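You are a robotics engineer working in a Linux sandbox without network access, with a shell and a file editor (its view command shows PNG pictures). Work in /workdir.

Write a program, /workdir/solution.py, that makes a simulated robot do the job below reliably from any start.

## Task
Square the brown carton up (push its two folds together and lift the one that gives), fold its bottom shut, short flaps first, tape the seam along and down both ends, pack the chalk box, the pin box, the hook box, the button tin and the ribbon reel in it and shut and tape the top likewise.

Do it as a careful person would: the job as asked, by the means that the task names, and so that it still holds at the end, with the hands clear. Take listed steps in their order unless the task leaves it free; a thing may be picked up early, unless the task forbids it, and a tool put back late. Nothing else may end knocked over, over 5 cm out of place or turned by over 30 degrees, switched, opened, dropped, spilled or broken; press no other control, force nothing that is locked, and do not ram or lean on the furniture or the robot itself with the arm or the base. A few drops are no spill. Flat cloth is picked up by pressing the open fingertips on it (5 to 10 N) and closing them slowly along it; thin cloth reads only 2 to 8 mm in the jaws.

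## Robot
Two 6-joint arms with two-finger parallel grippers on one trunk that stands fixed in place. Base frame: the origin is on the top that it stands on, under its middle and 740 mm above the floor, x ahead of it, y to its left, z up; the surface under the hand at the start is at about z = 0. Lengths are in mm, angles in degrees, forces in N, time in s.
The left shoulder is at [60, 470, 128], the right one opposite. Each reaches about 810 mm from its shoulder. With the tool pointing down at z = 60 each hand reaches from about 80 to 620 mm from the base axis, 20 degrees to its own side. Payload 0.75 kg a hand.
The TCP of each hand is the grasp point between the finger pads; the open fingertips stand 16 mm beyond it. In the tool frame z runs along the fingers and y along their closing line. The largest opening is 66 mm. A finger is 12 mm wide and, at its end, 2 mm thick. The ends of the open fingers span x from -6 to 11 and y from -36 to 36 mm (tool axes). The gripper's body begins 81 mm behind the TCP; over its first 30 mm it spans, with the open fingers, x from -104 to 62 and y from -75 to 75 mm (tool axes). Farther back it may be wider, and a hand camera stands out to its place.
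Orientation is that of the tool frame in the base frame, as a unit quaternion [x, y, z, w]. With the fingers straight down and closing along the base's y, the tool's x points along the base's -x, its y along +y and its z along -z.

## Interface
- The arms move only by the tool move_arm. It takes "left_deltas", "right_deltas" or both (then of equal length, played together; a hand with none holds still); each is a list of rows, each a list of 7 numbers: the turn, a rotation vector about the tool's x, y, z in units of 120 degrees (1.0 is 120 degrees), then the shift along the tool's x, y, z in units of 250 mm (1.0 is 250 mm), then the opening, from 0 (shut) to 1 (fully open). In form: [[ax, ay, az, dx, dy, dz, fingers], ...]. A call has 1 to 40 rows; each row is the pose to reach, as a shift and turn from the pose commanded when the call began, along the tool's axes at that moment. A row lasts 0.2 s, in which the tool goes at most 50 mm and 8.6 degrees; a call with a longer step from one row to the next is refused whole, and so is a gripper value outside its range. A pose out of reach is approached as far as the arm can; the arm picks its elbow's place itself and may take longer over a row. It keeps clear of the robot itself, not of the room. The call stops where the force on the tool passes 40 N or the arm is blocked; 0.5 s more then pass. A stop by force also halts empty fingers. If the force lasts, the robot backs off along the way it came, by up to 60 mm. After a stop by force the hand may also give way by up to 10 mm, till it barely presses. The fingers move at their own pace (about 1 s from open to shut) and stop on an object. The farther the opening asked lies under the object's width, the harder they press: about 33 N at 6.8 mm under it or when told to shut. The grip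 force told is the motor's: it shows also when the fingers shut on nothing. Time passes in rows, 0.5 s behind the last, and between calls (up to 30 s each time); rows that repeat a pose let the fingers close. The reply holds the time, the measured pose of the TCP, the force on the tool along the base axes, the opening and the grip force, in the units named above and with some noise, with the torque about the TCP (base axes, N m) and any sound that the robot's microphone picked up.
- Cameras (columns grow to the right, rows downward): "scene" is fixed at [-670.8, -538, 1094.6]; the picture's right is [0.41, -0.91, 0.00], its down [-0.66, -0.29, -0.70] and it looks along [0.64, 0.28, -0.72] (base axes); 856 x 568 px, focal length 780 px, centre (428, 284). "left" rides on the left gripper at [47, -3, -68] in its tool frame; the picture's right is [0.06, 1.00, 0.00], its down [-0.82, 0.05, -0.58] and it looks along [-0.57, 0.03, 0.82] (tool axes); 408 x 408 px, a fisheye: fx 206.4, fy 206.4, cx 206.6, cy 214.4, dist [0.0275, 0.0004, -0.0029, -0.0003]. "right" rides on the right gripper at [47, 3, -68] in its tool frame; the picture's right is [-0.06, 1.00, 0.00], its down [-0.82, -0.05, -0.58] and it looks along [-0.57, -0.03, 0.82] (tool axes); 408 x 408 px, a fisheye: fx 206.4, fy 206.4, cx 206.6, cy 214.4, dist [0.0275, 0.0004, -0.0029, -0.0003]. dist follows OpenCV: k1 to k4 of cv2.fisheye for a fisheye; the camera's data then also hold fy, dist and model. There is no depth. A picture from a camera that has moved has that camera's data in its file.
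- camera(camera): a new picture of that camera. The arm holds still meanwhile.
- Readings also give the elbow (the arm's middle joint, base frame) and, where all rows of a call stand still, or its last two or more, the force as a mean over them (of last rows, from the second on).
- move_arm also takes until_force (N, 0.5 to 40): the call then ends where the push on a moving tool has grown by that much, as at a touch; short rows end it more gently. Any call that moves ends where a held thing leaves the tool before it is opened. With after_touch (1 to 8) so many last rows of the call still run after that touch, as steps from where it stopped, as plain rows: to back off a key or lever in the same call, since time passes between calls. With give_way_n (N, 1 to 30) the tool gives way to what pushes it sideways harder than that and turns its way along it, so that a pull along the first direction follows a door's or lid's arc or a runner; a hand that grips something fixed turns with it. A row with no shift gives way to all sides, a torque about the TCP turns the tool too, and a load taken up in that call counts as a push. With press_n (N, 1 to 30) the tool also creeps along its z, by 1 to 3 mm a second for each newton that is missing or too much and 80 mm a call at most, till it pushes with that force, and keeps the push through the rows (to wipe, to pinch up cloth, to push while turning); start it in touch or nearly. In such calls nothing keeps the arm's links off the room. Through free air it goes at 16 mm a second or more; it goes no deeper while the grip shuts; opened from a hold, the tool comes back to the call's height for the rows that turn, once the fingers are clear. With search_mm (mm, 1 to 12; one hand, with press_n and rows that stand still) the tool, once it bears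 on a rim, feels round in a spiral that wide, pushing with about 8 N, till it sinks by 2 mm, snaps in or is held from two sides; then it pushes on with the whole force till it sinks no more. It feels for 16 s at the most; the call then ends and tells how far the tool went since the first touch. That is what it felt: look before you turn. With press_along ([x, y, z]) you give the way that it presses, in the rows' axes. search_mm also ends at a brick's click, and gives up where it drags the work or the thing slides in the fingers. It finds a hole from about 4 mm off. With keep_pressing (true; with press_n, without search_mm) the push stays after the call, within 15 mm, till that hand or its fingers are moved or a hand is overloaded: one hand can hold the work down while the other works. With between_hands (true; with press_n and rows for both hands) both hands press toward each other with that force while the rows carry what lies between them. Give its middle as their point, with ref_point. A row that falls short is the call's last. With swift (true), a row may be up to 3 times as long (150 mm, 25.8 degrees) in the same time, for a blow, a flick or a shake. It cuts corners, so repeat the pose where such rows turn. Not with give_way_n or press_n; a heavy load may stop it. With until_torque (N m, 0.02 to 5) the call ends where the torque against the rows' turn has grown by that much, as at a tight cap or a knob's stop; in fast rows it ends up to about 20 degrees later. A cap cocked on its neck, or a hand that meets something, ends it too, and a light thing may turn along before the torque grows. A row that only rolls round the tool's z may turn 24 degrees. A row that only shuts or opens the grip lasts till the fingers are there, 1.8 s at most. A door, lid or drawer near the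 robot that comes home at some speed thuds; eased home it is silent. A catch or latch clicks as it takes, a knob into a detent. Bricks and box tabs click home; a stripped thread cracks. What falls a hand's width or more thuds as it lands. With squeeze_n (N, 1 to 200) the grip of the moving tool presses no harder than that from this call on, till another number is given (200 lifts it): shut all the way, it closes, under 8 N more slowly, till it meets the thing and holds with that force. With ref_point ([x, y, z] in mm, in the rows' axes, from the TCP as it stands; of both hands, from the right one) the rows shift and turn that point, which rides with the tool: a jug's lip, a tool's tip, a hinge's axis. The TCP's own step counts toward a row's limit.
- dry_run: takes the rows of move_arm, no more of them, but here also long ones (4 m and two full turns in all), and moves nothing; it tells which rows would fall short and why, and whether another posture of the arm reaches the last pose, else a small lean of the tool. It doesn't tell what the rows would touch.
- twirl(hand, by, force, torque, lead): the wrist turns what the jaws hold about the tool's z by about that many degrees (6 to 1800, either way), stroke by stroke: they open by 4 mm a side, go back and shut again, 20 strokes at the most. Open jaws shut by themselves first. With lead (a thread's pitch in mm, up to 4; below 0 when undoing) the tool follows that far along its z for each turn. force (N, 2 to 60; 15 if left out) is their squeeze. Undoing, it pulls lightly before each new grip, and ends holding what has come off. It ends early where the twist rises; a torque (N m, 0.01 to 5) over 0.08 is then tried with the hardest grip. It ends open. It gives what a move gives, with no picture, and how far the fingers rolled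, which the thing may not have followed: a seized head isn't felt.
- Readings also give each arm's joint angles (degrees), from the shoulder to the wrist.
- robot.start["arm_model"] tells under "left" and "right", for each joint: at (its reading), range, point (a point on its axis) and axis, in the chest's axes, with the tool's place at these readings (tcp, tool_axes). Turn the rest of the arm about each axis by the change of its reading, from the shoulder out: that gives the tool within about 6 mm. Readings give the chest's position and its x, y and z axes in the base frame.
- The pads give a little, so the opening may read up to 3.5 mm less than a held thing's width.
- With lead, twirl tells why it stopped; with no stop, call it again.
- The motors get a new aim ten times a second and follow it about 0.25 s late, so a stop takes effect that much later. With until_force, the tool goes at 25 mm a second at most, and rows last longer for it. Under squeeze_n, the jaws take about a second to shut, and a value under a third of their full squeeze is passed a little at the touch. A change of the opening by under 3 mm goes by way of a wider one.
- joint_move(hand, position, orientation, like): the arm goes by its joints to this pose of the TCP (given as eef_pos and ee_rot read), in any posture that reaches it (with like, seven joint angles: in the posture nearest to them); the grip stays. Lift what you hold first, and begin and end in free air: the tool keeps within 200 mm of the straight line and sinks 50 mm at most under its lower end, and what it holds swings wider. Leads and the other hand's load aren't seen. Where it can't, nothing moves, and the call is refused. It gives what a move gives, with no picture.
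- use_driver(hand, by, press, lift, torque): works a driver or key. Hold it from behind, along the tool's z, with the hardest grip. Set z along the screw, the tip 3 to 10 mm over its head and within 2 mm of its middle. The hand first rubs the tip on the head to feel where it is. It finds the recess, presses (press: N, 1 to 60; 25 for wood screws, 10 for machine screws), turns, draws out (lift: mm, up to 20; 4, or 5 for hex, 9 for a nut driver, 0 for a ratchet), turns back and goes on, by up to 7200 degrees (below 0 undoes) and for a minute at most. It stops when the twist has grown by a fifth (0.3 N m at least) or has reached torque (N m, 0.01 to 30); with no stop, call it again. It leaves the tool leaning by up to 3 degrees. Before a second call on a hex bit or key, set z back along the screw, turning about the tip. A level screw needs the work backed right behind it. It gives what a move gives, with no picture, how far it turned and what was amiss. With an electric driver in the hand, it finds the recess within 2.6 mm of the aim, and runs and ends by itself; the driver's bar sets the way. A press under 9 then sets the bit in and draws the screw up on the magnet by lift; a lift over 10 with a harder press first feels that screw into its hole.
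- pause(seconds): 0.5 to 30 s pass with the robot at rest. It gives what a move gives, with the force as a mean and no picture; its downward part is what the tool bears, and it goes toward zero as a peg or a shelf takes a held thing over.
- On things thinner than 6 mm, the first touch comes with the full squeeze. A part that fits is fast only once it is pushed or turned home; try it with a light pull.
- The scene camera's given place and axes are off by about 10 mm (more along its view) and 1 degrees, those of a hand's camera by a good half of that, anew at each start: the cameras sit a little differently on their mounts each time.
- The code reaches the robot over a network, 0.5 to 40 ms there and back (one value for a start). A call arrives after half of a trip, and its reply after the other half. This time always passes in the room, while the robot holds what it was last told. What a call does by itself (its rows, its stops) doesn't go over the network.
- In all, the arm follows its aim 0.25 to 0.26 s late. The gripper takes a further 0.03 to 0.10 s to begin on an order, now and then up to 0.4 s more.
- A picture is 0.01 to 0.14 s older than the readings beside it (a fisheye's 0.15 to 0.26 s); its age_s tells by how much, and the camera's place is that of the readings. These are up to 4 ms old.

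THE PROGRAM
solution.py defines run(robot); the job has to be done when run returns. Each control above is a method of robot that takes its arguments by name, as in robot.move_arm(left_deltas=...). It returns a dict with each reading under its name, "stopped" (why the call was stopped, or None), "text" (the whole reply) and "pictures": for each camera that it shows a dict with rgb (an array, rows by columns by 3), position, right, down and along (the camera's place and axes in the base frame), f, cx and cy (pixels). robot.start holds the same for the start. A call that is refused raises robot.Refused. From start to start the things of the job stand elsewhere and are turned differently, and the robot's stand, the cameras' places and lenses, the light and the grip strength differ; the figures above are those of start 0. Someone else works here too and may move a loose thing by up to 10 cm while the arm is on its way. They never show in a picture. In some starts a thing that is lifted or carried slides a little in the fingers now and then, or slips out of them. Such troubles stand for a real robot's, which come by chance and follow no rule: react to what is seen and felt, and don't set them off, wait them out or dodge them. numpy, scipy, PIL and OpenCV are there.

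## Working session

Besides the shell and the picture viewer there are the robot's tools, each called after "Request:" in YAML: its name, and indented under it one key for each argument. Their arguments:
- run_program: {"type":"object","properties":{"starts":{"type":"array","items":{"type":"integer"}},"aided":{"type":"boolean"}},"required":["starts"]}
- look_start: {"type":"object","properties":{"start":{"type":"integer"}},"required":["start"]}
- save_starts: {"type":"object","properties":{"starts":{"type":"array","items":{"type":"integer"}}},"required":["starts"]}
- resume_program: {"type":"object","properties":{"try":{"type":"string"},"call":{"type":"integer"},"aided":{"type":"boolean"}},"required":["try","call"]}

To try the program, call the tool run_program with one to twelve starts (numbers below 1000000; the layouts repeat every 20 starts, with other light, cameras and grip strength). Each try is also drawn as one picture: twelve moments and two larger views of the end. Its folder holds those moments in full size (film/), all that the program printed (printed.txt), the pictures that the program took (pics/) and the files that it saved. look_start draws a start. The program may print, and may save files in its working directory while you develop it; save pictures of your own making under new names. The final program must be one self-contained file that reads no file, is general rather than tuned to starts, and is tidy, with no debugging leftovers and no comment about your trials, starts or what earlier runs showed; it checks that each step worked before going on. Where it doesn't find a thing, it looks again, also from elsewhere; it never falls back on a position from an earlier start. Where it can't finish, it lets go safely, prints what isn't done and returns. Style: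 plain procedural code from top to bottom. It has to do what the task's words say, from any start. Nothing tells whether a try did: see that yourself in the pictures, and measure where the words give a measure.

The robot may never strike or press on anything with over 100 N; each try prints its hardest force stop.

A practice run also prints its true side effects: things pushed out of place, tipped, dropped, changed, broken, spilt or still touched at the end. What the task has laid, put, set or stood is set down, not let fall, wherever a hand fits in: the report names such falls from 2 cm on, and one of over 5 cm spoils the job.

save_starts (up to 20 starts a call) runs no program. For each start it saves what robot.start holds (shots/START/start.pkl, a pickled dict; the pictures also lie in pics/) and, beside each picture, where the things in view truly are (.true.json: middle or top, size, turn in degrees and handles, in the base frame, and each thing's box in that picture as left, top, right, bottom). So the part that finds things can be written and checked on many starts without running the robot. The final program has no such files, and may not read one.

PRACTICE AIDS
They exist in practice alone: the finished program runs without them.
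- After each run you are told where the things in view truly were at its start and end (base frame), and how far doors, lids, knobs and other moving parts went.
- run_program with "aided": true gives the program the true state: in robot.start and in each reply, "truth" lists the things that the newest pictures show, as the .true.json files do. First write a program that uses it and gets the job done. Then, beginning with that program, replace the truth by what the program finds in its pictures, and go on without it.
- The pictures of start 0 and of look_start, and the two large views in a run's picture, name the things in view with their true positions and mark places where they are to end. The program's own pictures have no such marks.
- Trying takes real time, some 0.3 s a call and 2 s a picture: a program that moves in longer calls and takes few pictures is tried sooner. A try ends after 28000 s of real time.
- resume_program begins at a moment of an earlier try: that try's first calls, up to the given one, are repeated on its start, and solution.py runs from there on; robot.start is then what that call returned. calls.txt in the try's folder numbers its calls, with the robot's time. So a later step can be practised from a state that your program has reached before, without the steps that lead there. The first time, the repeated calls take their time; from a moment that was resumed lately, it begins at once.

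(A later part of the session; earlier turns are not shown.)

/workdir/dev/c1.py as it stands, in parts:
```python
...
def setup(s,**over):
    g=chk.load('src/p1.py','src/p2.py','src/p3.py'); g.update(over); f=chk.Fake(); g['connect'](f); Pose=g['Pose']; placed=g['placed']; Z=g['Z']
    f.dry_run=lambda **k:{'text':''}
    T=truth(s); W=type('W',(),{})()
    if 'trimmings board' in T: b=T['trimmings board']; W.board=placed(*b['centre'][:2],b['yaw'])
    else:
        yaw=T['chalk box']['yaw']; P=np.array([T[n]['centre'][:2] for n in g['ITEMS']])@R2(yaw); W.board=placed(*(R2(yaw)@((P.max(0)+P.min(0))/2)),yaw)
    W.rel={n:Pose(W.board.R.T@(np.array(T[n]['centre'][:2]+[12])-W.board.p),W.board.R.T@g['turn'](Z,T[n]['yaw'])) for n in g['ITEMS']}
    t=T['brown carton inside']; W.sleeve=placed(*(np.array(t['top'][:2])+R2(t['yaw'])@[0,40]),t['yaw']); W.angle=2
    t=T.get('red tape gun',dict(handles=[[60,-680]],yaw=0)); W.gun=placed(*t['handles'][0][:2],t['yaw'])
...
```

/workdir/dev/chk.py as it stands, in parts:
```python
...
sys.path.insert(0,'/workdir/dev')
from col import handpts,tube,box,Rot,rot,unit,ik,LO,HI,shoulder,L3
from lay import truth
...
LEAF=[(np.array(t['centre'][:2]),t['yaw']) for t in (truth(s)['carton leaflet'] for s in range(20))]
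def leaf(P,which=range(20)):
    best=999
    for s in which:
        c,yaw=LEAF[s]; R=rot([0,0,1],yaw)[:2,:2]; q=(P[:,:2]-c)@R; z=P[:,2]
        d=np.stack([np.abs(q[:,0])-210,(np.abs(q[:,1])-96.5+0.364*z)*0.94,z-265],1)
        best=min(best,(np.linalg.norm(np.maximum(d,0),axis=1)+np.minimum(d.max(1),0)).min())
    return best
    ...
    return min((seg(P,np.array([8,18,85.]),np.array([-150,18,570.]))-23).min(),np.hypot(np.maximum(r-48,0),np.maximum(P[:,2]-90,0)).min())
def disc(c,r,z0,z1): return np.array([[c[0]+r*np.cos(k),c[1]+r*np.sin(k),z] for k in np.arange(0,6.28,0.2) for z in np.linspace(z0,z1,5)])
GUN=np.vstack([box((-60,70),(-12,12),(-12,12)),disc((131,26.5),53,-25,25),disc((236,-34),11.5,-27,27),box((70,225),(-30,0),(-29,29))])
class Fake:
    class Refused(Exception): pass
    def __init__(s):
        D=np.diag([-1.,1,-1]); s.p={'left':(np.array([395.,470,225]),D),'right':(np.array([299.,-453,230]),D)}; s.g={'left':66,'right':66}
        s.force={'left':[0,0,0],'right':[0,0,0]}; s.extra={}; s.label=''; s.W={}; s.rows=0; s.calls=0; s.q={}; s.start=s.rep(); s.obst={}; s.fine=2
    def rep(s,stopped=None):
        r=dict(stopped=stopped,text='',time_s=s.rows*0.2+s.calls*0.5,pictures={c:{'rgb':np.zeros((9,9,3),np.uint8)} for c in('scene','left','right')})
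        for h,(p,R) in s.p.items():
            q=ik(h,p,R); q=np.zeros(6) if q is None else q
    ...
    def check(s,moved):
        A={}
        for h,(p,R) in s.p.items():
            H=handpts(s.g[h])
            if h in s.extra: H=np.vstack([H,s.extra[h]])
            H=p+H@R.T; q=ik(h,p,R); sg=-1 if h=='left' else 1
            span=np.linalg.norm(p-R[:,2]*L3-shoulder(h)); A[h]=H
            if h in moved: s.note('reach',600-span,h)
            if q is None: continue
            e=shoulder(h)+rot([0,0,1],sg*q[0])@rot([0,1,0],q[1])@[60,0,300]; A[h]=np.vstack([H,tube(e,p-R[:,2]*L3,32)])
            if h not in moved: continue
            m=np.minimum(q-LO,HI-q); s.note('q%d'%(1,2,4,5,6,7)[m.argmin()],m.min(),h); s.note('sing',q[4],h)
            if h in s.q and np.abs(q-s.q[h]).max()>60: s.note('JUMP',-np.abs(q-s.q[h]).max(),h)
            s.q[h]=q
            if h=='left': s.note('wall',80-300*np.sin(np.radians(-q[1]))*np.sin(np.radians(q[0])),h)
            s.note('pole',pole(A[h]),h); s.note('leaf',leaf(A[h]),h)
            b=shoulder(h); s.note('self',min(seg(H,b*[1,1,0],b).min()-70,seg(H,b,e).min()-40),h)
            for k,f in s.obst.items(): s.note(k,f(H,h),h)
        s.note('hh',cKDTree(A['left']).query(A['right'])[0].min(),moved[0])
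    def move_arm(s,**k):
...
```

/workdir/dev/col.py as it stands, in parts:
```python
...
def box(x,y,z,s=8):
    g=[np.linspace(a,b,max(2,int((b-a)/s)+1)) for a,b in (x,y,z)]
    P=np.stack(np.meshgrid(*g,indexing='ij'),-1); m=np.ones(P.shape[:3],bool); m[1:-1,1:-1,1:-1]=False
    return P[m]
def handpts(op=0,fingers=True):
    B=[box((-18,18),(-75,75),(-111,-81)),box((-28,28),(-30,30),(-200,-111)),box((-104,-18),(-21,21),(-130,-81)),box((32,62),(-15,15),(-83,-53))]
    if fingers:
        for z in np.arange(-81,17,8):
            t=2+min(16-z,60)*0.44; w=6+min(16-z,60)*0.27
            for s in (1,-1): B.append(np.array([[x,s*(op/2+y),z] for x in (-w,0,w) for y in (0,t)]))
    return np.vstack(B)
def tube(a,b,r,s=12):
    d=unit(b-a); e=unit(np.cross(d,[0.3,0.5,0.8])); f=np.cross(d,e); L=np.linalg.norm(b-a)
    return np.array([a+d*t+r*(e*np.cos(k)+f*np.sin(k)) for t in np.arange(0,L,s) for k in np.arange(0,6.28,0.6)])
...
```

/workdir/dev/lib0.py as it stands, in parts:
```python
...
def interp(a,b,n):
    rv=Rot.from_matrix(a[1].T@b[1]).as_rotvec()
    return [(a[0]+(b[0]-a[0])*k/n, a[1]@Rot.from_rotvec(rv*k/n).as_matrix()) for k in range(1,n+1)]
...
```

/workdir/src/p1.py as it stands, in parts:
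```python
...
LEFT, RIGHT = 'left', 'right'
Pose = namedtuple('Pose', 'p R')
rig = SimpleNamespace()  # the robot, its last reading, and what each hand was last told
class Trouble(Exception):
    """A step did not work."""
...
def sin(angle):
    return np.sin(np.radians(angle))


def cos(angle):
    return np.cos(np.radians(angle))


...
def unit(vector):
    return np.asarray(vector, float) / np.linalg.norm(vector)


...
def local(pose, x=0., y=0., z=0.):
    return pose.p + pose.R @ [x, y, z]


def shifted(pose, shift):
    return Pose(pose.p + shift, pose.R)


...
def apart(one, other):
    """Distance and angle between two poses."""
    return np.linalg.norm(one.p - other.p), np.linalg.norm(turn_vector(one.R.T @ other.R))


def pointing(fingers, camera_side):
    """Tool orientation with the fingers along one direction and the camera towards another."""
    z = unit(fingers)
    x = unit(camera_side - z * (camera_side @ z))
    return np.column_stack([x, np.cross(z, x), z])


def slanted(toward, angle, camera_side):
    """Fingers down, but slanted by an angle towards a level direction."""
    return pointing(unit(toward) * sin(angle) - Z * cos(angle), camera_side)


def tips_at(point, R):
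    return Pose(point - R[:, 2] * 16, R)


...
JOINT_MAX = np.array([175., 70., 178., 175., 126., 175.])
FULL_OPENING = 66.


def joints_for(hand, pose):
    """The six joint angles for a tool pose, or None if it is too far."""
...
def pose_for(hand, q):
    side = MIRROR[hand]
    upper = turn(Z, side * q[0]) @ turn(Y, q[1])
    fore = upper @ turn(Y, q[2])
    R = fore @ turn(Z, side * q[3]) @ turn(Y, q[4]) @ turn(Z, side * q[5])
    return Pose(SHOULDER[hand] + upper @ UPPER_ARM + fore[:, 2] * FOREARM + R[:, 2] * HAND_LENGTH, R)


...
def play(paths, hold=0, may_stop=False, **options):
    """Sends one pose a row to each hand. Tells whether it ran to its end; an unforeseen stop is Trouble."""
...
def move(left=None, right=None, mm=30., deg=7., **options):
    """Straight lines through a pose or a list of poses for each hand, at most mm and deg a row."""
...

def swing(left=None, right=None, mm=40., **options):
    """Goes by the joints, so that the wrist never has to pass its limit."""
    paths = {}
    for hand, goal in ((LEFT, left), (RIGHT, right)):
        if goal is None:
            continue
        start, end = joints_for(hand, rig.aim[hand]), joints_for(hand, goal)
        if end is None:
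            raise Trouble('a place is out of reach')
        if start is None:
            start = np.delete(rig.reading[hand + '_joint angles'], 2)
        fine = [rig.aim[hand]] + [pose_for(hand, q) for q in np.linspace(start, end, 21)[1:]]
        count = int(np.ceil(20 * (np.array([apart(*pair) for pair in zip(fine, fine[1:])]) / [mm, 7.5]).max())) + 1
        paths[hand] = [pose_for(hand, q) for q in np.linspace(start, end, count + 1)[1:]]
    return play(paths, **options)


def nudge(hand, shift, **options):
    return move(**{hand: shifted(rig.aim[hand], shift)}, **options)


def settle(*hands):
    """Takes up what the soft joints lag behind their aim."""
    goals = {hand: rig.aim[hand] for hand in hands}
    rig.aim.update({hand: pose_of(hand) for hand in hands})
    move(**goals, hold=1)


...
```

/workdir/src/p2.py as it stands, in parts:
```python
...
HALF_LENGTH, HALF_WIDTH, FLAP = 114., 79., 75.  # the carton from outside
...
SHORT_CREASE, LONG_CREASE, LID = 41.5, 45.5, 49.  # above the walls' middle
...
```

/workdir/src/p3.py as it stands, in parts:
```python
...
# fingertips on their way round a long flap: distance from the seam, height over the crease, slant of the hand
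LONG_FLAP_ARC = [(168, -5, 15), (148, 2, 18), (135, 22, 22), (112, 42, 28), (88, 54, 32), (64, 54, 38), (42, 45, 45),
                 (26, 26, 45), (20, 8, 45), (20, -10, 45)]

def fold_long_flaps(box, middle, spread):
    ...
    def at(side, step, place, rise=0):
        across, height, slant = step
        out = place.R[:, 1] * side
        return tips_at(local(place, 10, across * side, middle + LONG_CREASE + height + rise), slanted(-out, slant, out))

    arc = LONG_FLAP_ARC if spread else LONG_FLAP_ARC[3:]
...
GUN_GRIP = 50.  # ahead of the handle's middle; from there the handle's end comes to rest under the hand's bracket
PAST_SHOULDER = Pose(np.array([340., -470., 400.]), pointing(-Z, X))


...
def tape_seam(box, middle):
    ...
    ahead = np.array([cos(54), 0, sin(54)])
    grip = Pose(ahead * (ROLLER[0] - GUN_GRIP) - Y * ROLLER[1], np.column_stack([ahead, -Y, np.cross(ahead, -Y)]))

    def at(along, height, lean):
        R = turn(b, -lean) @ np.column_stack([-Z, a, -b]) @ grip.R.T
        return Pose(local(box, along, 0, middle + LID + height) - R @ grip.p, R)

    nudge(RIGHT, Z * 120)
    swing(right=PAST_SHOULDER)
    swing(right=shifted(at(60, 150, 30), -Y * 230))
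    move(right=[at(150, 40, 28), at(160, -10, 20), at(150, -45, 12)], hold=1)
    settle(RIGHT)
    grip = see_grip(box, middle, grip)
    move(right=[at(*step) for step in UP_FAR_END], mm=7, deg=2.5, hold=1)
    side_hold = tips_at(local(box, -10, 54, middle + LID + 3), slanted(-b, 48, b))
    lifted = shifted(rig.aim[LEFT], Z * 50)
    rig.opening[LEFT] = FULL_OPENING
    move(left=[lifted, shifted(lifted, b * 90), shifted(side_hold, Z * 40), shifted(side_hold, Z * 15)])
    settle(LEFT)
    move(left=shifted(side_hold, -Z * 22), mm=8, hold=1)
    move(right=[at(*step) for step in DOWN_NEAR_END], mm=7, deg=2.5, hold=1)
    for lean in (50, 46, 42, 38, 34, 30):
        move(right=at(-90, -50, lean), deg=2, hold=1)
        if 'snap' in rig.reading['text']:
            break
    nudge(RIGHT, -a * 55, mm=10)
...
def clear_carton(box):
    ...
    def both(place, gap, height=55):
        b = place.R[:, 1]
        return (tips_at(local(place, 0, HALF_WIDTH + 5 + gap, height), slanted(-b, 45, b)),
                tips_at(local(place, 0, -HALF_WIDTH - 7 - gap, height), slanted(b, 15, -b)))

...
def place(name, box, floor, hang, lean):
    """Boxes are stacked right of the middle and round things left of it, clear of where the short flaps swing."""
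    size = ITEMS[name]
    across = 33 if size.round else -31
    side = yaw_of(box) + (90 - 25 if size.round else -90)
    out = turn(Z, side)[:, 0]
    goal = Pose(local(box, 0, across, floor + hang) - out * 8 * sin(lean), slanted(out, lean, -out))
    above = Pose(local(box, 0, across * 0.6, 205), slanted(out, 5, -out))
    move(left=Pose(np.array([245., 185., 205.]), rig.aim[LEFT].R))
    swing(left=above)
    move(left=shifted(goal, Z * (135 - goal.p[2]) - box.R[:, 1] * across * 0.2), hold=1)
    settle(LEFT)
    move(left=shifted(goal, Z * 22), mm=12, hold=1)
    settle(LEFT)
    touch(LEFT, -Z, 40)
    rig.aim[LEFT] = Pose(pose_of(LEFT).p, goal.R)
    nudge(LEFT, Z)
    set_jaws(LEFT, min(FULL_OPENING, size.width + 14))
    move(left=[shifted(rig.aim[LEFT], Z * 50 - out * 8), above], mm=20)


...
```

```bash
cd /workdir; python3 - <<'E'
s=open('src/p1.py').read()
a=s.index("def swing("); b=s.index("def nudge")
s=s[:a]+'''def joint_path(hand, start, goal):
    first, last = joints_for(hand, start), joints_for(hand, goal)
    if last is None:
        raise Trouble('a place is out of reach')
    if first is None:
        first = np.delete(rig.reading[hand + '_joint angles'], 2)
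    fine = [start] + [pose_for(hand, q) for q in np.linspace(first, last, 21)[1:]]
    count = int(np.ceil(20 * (np.array([apart(*pair) for pair in zip(fine, fine[1:])]) / [40, 7.5]).max())) + 1
    return [pose_for(hand, q) for q in np.linspace(first, last, count + 1)[1:]]


def swing(left=None, right=None, **options):
    """Goes by the joints, so that the wrist never meets its limit. The right hand passes its shoulder high up."""
    paths = {}
    if left is not None:
        paths[LEFT] = joint_path(LEFT, rig.aim[LEFT], left)
    if right is not None:
        stops = [rig.aim[RIGHT], right]
        if (stops[0].p[1] - PAST_SHOULDER.p[1]) * (right.p[1] - PAST_SHOULDER.p[1]) < -2500:
            stops.insert(1, PAST_SHOULDER)
        paths[RIGHT] = [pose for leg in zip(stops, stops[1:]) for pose in joint_path(RIGHT, *leg)]
    return play(paths, **options)


'''+s[b:]
s=s.replace("FULL_OPENING = 66.\n","FULL_OPENING = 66.\nPAST_SHOULDER = Pose(np.array([335., -470., 390.]), slanted(X, 12, -X))  # clear of the leaflet, and the held gun of the arm\n")
open('src/p1.py','w').write(s)
s=open('src/p3.py').read()
s=s.replace("PAST_SHOULDER = Pose(np.array([340., -470., 400.]), pointing(-Z, X))\n","").replace("    swing(right=PAST_SHOULDER)\n","")
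s=s.replace("""        out = place.R[:, 1] * side
        return tips_at(local(place, 10, across * side, middle + LONG_CREASE + height + rise), slanted(-out, slant, out))""","""        out = place.R[:, 1] * side
        R = slanted(-out, min(slant, 33) if side > 0 else slant, out)
        return tips_at(local(place, 10, across * side, middle + LONG_CREASE + height + rise), R)""")
s=s.replace("""(88, 54, 32), (64, 54, 38), (42, 45, 45),
                 (26, 26, 45), (20, 8, 45), (20, -10, 45)]""","""(88, 54, 34), (64, 54, 42), (42, 45, 50),
                 (26, 26, 56), (20, 8, 56), (20, -10, 56)]""")
s=s.replace("""    side_hold = tips_at(local(box, -10, 54, middle + LID + 3), slanted(-b, 48, b))
    lifted = shifted(rig.aim[LEFT], Z * 50)
    rig.opening[LEFT] = FULL_OPENING
""","""    back = b * cos(30) + a * sin(30)
    side_hold = tips_at(local(box, -20, 58, middle + LID + 3), slanted(-back, 48, back))
    lifted = shifted(rig.aim[LEFT], Z * 50)
    rig.opening[LEFT] = 30
""")
s=s.replace("""    move(left=shifted(goal, Z * (135 - goal.p[2]) - box.R[:, 1] * across * 0.2), hold=1)
    settle(LEFT)
""","""    move(left=Pose(local(box, 0, across * 0.7, 130), slanted(out, 10, -out)), hold=1)
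    settle(LEFT)
""")
s=s.replace("""        b = place.R[:, 1]
        return (tips_at(local(place, 0, HALF_WIDTH + 5 + gap, height), slanted(-b, 45, b)),""","""        b = place.R[:, 1]
        return (tips_at(local(place, 0, HALF_WIDTH + 5 + gap, height), slanted(-b, np.interp(place.p[1], [-140, -35], [62, 25]), b)),""")
open('src/p3.py','w').write(s)
s=open('dev/chk.py').read()
s=s.replace("def leaf(P,which=range(20)):\n    best=999","def leaf(P,which=(7,15,6,8,0)):\n    P=P[(P[:,0]>250)&(P[:,1]<0)&(P[:,2]<320)]\n    best=99\n    if not len(P): return best")
s=s.replace("H=handpts(s.g[h])","H=hp(round(s.g[h]))").replace("class Fake:","import functools\nhp=functools.cache(handpts)\nclass Fake:")
s=s.replace("""def tube""","def tube").replace("from col import handpts,tube,","from col import handpts,").replace("def disc(","""K=np.arange(0,6.28,0.8)
def tube(a,b,r):
    d=unit(b-a); e=unit(np.cross(d,[0.3,0.5,0.8])); f=np.cross(d,e)
    return (np.linspace(a,b,16)[:,None]+r*(np.outer(np.cos(K),e)+np.outer(np.sin(K),f))).reshape(-1,3)
def disc(""").replace("cKDTree(A['left']).query(A['right'])[0].min()","cKDTree(A['left']).query(A['right'],distance_upper_bound=40)[0].min()")
open('dev/chk.py','w').write(s)
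E
time python3 dev/c1.py 11
```

```text
see_board 
drag 
see_sleeve q6 9 r#46[88, -197, 370]
open_sleeve 
overbend 
stand_on_top q6 6 r#47[-50, -165, 221]
see_carton 
fold_short_flaps hh 20 l#61[275, -24, 148]
fold_long_flaps 
hold_long_flaps 
see_gun 
take_gun 
tape_seam reach 3 r#89[304, 8, 365]; hh 10 l#91[116, -40, 193]
put_gun 
turn_over wall 13 l#123[173, 101, 199]; leaf -3 r#120[235, -103, 190]
see_carton^ 
spread_long_flaps^ hh 12 l#126[215, 29, 198]
 
see_board^ 
pick:chalk box 
place:chalk box 
drag^ 
pick:button tin 
place:button tin reach 11 l#179[189, 0, 86]
pick:hook box 
place:hook box 
pick:ribbon reel 
place:ribbon reel 
pick:pin box 
place:pin box 
fold_short_flaps^ hh 20 l#244[275, -24, 75]
fold_long_flaps^ 
hold_long_flaps^ pole 18 l#257[116, -40, 95]
see_gun^ 
take_gun^ 
tape_seam^ pole 1 r#285[-1, -74, 225]; leaf 11 r#272[352, 21, 235]; hh 10 l#274[116, -40, 120]
clear_carton^ 
312 711.2 3
real	0m11.558s
user	0m11.287s
sys	0m0.189s
```

```bash
cd /workdir; ls; ls src dev; wc -l src/*.py dev/*.py
```

```text
dev
pics
runs
shots
solution.py
src
start0
dev:
a.png
c1.py
cam.py
chk.py
col.py
e1.py
e10.py
e11.py
e12.py
e13.py
e14.py
e15.py
e16.py
e17.py
e18.py
e19.py
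e2.py
e20.py
e21.py
e22.py
e23.py
e24.py
e25.py
e26.py
e27.py
e3.py
e4.py
e5.py
e6.py
e7.py
e8.py
e9.py
f1.py
f2.py
f3.py
f4.py
fake.py
guns.txt
lay.py
layouts.png
lib0.py
lib1.py
m0.png
m1.png
m2.png
m3.png
mont.py
rel.py
sheet.py
t1.py

src:
p1.py
p2.py
p3.py
   255 src/p1.py
    66 src/p2.py
   556 src/p3.py
    43 dev/c1.py
    14 dev/cam.py
    82 dev/chk.py
    26 dev/col.py
    13 dev/e1.py
    18 dev/e10.py
    21 dev/e11.py
    30 dev/e12.py
    34 dev/e13.py
    68 dev/e14.py
     2 dev/e15.py
    17 dev/e16.py
    12 dev/e17.py
    10 dev/e18.py
    13 dev/e19.py
    24 dev/e2.py
     9 dev/e20.py
    14 dev/e21.py
    18 dev/e22.py
    21 dev/e23.py
    30 dev/e24.py
     6 dev/e25.py
    17 dev/e26.py
    24 dev/e27.py
    13 dev/e3.py
    31 dev/e4.py
    21 dev/e5.py
    27 dev/e6.py
    25 dev/e7.py
    34 dev/e8.py
    18 dev/e9.py
    34 dev/f1.py
    21 dev/f2.py
    31 dev/f3.py
    30 dev/f4.py
    38 dev/fake.py
    33 dev/lay.py
   152 dev/lib0.py
    26 dev/lib1.py
    20 dev/mont.py
     1 dev/rel.py
    11 dev/sheet.py
    23 dev/t1.py
  2032 total
```

```bash
cd /workdir; cat src/p1.py src/p2.py
```

```text
"""Squares the brown carton up, tapes its bottom, packs the five trimmings and tapes its top.

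Lengths are in mm, angles in degrees, forces in N. A Pose is a point and a rotation matrix in the base frame.
For the carton, a runs along the seam (away from the robot) and b across it (to the left).
"""
from collections import namedtuple
from types import SimpleNamespace

import cv2
import numpy as np
from scipy.spatial.transform import Rotation

X, Y, Z = np.eye(3)
LEFT, RIGHT = 'left', 'right'
Pose = namedtuple('Pose', 'p R')
rig = SimpleNamespace()  # the robot, its last reading, and what each hand was last told


class Trouble(Exception):
    """A step did not work."""


# ---------------------------------------------------------------- geometry

def sin(angle):
    return np.sin(np.radians(angle))


def cos(angle):
    return np.cos(np.radians(angle))


def tan(angle):
    return np.tan(np.radians(angle))


def unit(vector):
    return np.asarray(vector, float) / np.linalg.norm(vector)


def level(vector):
    return np.array([vector[0], vector[1], 0.])


def heading(vector):
    return np.degrees(np.arctan2(vector[1], vector[0]))


def wrapped(angle, period=360):
    return (angle + period / 2) % period - period / 2


def turn(axis, angle):
    return Rotation.from_rotvec(unit(axis) * np.radians(angle)).as_matrix()


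def turn_vector(R):
    return np.degrees(Rotation.from_matrix(R).as_rotvec())


def placed(x, y, yaw):
    return Pose(np.array([x, y, 0.]), turn(Z, yaw))


def yaw_of(pose):
    return heading(pose.R[:, 0])


def local(pose, x=0., y=0., z=0.):
    return pose.p + pose.R @ [x, y, z]


def shifted(pose, shift):
    return Pose(pose.p + shift, pose.R)


def between(start, end, share):
    swivel = Rotation.from_rotvec(np.radians(turn_vector(start.R.T @ end.R)) * share)
    return Pose(start.p + (end.p - start.p) * share, start.R @ swivel.as_matrix())


def apart(one, other):
    """Distance and angle between two poses."""
    return np.linalg.norm(one.p - other.p), np.linalg.norm(turn_vector(one.R.T @ other.R))


def pointing(fingers, camera_side):
    """Tool orientation with the fingers along one direction and the camera towards another."""
    z = unit(fingers)
    x = unit(camera_side - z * (camera_side @ z))
    return np.column_stack([x, np.cross(z, x), z])


def slanted(toward, angle, camera_side):
    """Fingers down, but slanted by an angle towards a level direction."""
    return pointing(unit(toward) * sin(angle) - Z * cos(angle), camera_side)


def tips_at(point, R):
    return Pose(point - R[:, 2] * 16, R)


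DOWN = pointing(-Z, -X)

# ---------------------------------------------------------------- the arms

SHOULDER = {LEFT: np.array([60., 470., 128.]), RIGHT: np.array([60., -470., 128.])}
MIRROR = {LEFT: -1, RIGHT: 1}
UPPER_ARM, FOREARM, HAND_LENGTH = np.array([60., 0., 300.]), 300., 199.7
JOINT_MIN = np.array([-175., -104., 2., -175., -105., -175.])
JOINT_MAX = np.array([175., 70., 178., 175., 126., 175.])
FULL_OPENING = 66.
PAST_SHOULDER = Pose(np.array([335., -470., 390.]), slanted(X, 12, -X))  # clear of the leaflet, and the held gun of the arm


def joints_for(hand, pose):
    """The six joint angles for a tool pose, or None if it is too far."""
    wrist = pose.p - pose.R[:, 2] * HAND_LENGTH - SHOULDER[hand]
    span, upper = np.linalg.norm(wrist), np.linalg.norm(UPPER_ARM)
    if span > upper + FOREARM - 0.5:
        return None
    azimuth = heading(wrist)
    polar = np.degrees(np.arccos(wrist[2] / span))
    at_shoulder = np.degrees(np.arccos((upper ** 2 + span ** 2 - FOREARM ** 2) / (2 * upper * span)))
    at_wrist = np.degrees(np.arccos((FOREARM ** 2 + span ** 2 - upper ** 2) / (2 * FOREARM * span)))
    lift = polar - at_shoulder - np.degrees(np.arctan2(UPPER_ARM[0], UPPER_ARM[2]))
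    M = (turn(Z, azimuth) @ turn(Y, polar + at_wrist)).T @ pose.R
    side = MIRROR[hand]
    return np.array([side * azimuth, lift, polar + at_wrist - lift, side * heading(M[:, 2]),
                     np.degrees(np.arccos(np.clip(M[2, 2], -1, 1))), side * heading([-M[2, 0], M[2, 1]])])


def pose_for(hand, q):
    side = MIRROR[hand]
    upper = turn(Z, side * q[0]) @ turn(Y, q[1])
    fore = upper @ turn(Y, q[2])
    R = fore @ turn(Z, side * q[3]) @ turn(Y, q[4]) @ turn(Z, side * q[5])
    return Pose(SHOULDER[hand] + upper @ UPPER_ARM + fore[:, 2] * FOREARM + R[:, 2] * HAND_LENGTH, R)


def joint_room(hand, pose):
    """Degrees left to the nearest joint limit, to a stretched arm, or till the elbow swings out behind the table's side."""
    q = joints_for(hand, pose)
    if q is None:
        return -90.
    overhang = 300 * sin(-q[1]) * sin(q[0]) if hand == LEFT else 0.
    return min((q - JOINT_MIN).min(), (JOINT_MAX - q).min(), q[2] - 25, (80 - overhang) / 3)


def pose_of(hand):
    return Pose(np.array(rig.reading[hand + '_eef_pos'], float),
                Rotation.from_quat(rig.reading[hand + '_ee_rot']).as_matrix())


def force_on(hand):
    return np.array(rig.reading[hand + '_contact_force'], float)


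def width_of(hand):
    return rig.reading[hand + '_width']


def connect(robot):
    rig.robot, rig.reading = robot, robot.start
    rig.aim = {hand: pose_of(hand) for hand in SHOULDER}
    rig.opening = {hand: FULL_OPENING for hand in SHOULDER}


def play(paths, hold=0, may_stop=False, **options):
    """Sends one pose a row to each hand. Tells whether it ran to its end; an unforeseen stop is Trouble."""
    count = max(len(path) for path in paths.values()) + hold
    for first in range(0, count, 40):
        rows = {}
        for hand, path in paths.items():
            part = (path + path[-1:] * count)[first:min(first + 40, count)]
            p0, R0 = rig.aim[hand]
            rows[hand + '_deltas'] = [[*map(float, turn_vector(R0.T @ R) / 120), *map(float, R0.T @ (p - p0) / 250),
                                       float(min(1., rig.opening[hand] / FULL_OPENING))] for p, R in part]
            rig.aim[hand] = part[-1]
        rig.reading = rig.robot.move_arm(**rows, **options)
        stopped = rig.reading['stopped']
        for hand in paths:
            if stopped or hand + ' hand out of reach' in rig.reading['text']:
                rig.aim[hand] = pose_of(hand)
        if stopped and (may_stop or 'until_force' in options):
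            return False
        if stopped:
            raise Trouble('the arm was stopped: ' + stopped)
    return True


def move(left=None, right=None, mm=30., deg=7., **options):
    """Straight lines through a pose or a list of poses for each hand, at most mm and deg a row."""
    goals = {hand: [rig.aim[hand]] + (goal if isinstance(goal, list) else [goal])
             for hand, goal in ((LEFT, left), (RIGHT, right)) if goal is not None}
    paths = {hand: [] for hand in goals}
    for leg in range(min(len(way) for way in goals.values()) - 1):
        lengths = np.array([apart(way[leg], way[leg + 1]) for way in goals.values()])
        count = max(1, int(np.ceil((lengths / [mm, deg]).max())))
        for hand, way in goals.items():
            paths[hand] += [between(way[leg], way[leg + 1], (row + 1) / count) for row in range(count)]
    return play(paths, **options)


def joint_path(hand, start, goal):
    first, last = joints_for(hand, start), joints_for(hand, goal)
    if last is None:
        raise Trouble('a place is out of reach')
    if first is None:
        first = np.delete(rig.reading[hand + '_joint angles'], 2)
    fine = [start] + [pose_for(hand, q) for q in np.linspace(first, last, 21)[1:]]
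    count = int(np.ceil(20 * (np.array([apart(*pair) for pair in zip(fine, fine[1:])]) / [40, 7.5]).max())) + 1
    return [pose_for(hand, q) for q in np.linspace(first, last, count + 1)[1:]]


def swing(left=None, right=None, **options):
    """Goes by the joints, so that the wrist never meets its limit. The right hand passes its shoulder high up."""
    paths = {}
    if left is not None:
        paths[LEFT] = joint_path(LEFT, rig.aim[LEFT], left)
    if right is not None:
        stops = [rig.aim[RIGHT], right]
        if (stops[0].p[1] - PAST_SHOULDER.p[1]) * (right.p[1] - PAST_SHOULDER.p[1]) < -2500:
            stops.insert(1, PAST_SHOULDER)
        paths[RIGHT] = [pose for leg in zip(stops, stops[1:]) for pose in joint_path(RIGHT, *leg)]
    return play(paths, **options)


def nudge(hand, shift, **options):
    return move(**{hand: shifted(rig.aim[hand], shift)}, **options)


def settle(*hands):
    """Takes up what the soft joints lag behind their aim."""
    goals = {hand: rig.aim[hand] for hand in hands}
    rig.aim.update({hand: pose_of(hand) for hand in hands})
    move(**goals, hold=1)


def touch(hand, direction, distance):
    """Feels along a direction; tells whether it met something."""
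    goal = shifted(rig.aim[hand], unit(direction) * distance)
    met = not move(**{hand: goal}, mm=5, until_force=4)
    rig.aim[hand] = Pose(rig.aim[hand].p, goal.R)
    return met


def set_jaws(hand, opening, **options):
    rig.opening[hand] = opening
    play({hand: [rig.aim[hand]]}, hold=5, **options)


def wait(seconds):
    rig.reading = rig.robot.pause(seconds=seconds)

# ---------------------------------------------------------------- the things

HALF_LENGTH, HALF_WIDTH, FLAP = 114., 79., 75.  # the carton from outside
BOTTOM_UP, UPRIGHT = 121., 48.  # height of the walls' middle
SHORT_CREASE, LONG_CREASE, LID = 41.5, 45.5, 49.  # above the walls' middle
BOARD = np.array([135., 100., 12.])  # half length, half width, height
GUN_HEIGHT = 29.
HUB, ROLLER = np.array([131., 26.5, 0.]), np.array([236., -34., 0.])  # from the middle of the gun's handle
Item = namedtuple('Item', 'length width height round')
ITEMS = {'chalk box': Item(62., 55., 28., False), 'button tin': Item(56., 56., 28., True),
         'hook box': Item(60., 45., 25., False), 'ribbon reel': Item(56., 56., 28., True),
         'pin box': Item(66., 42., 22., False)}

# ---------------------------------------------------------------- looking


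def picture(camera):
    return rig.robot.camera(camera=camera)['pictures'][camera]


def viewpoint(hand, target, distance, side=None, slant=0, camera_side=None):
    """A tool pose that looks at a point, slanted as near to the wish as the arm allows; by default from its shoulder's side."""
    back = unit(level(SHOULDER[hand] - target)) if side is None else turn(Z, side)[:, 0]
    poses = []
    for change in (0, 5, -5, 10, -10, 15, -15, 20, -20, 25, -25):
        R = slanted(-back, slant + change, back if camera_side is None else camera_side)
        poses.append(Pose(target - R[:, 2] * distance, R))
    return max(poses, key=lambda pose: min(joint_room(hand, pose), 9))


def look_from(**poses):
    for hand in poses:
        rig.opening[hand] = FULL_OPENING
    swing(**poses, hold=2)
    return [picture(hand) for hand in poses]


def see_board(near=None):
    spot = np.array([240., 110., 0.]) if near is None else near.p
    return fit_board(look_from(left=viewpoint(LEFT, spot, 290)), near)


def see_item(name, near):
    return fit_item([picture(LEFT)], name, near)


def see_sleeve(near=None, angle=2.):
    spot = np.array([150., -290., 0.]) if near is None else local(near, 60)
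    view = viewpoint(RIGHT, spot + Z * 70 * sin(angle), 300, camera_side=-X)
    return fit_sleeve(look_from(right=view), near, angle)


def see_carton(near, middle, flaps):
    spot = local(near, z=middle + 30)
    return fit_carton(look_from(left=viewpoint(LEFT, spot, 220, 72, 35), right=viewpoint(RIGHT, spot, 220, -95, 35)), near, middle, flaps)


def see_gun(near=None):
    spot = np.array([150., -700., 0.]) if near is None else local(near, 100) - Y * 30
    return fit_gun(look_from(right=viewpoint(RIGHT, spot, 270)), near)


def see_grip(box, middle, grip):
    return fit_grip([picture(RIGHT), picture(LEFT)], box, middle, grip)
```

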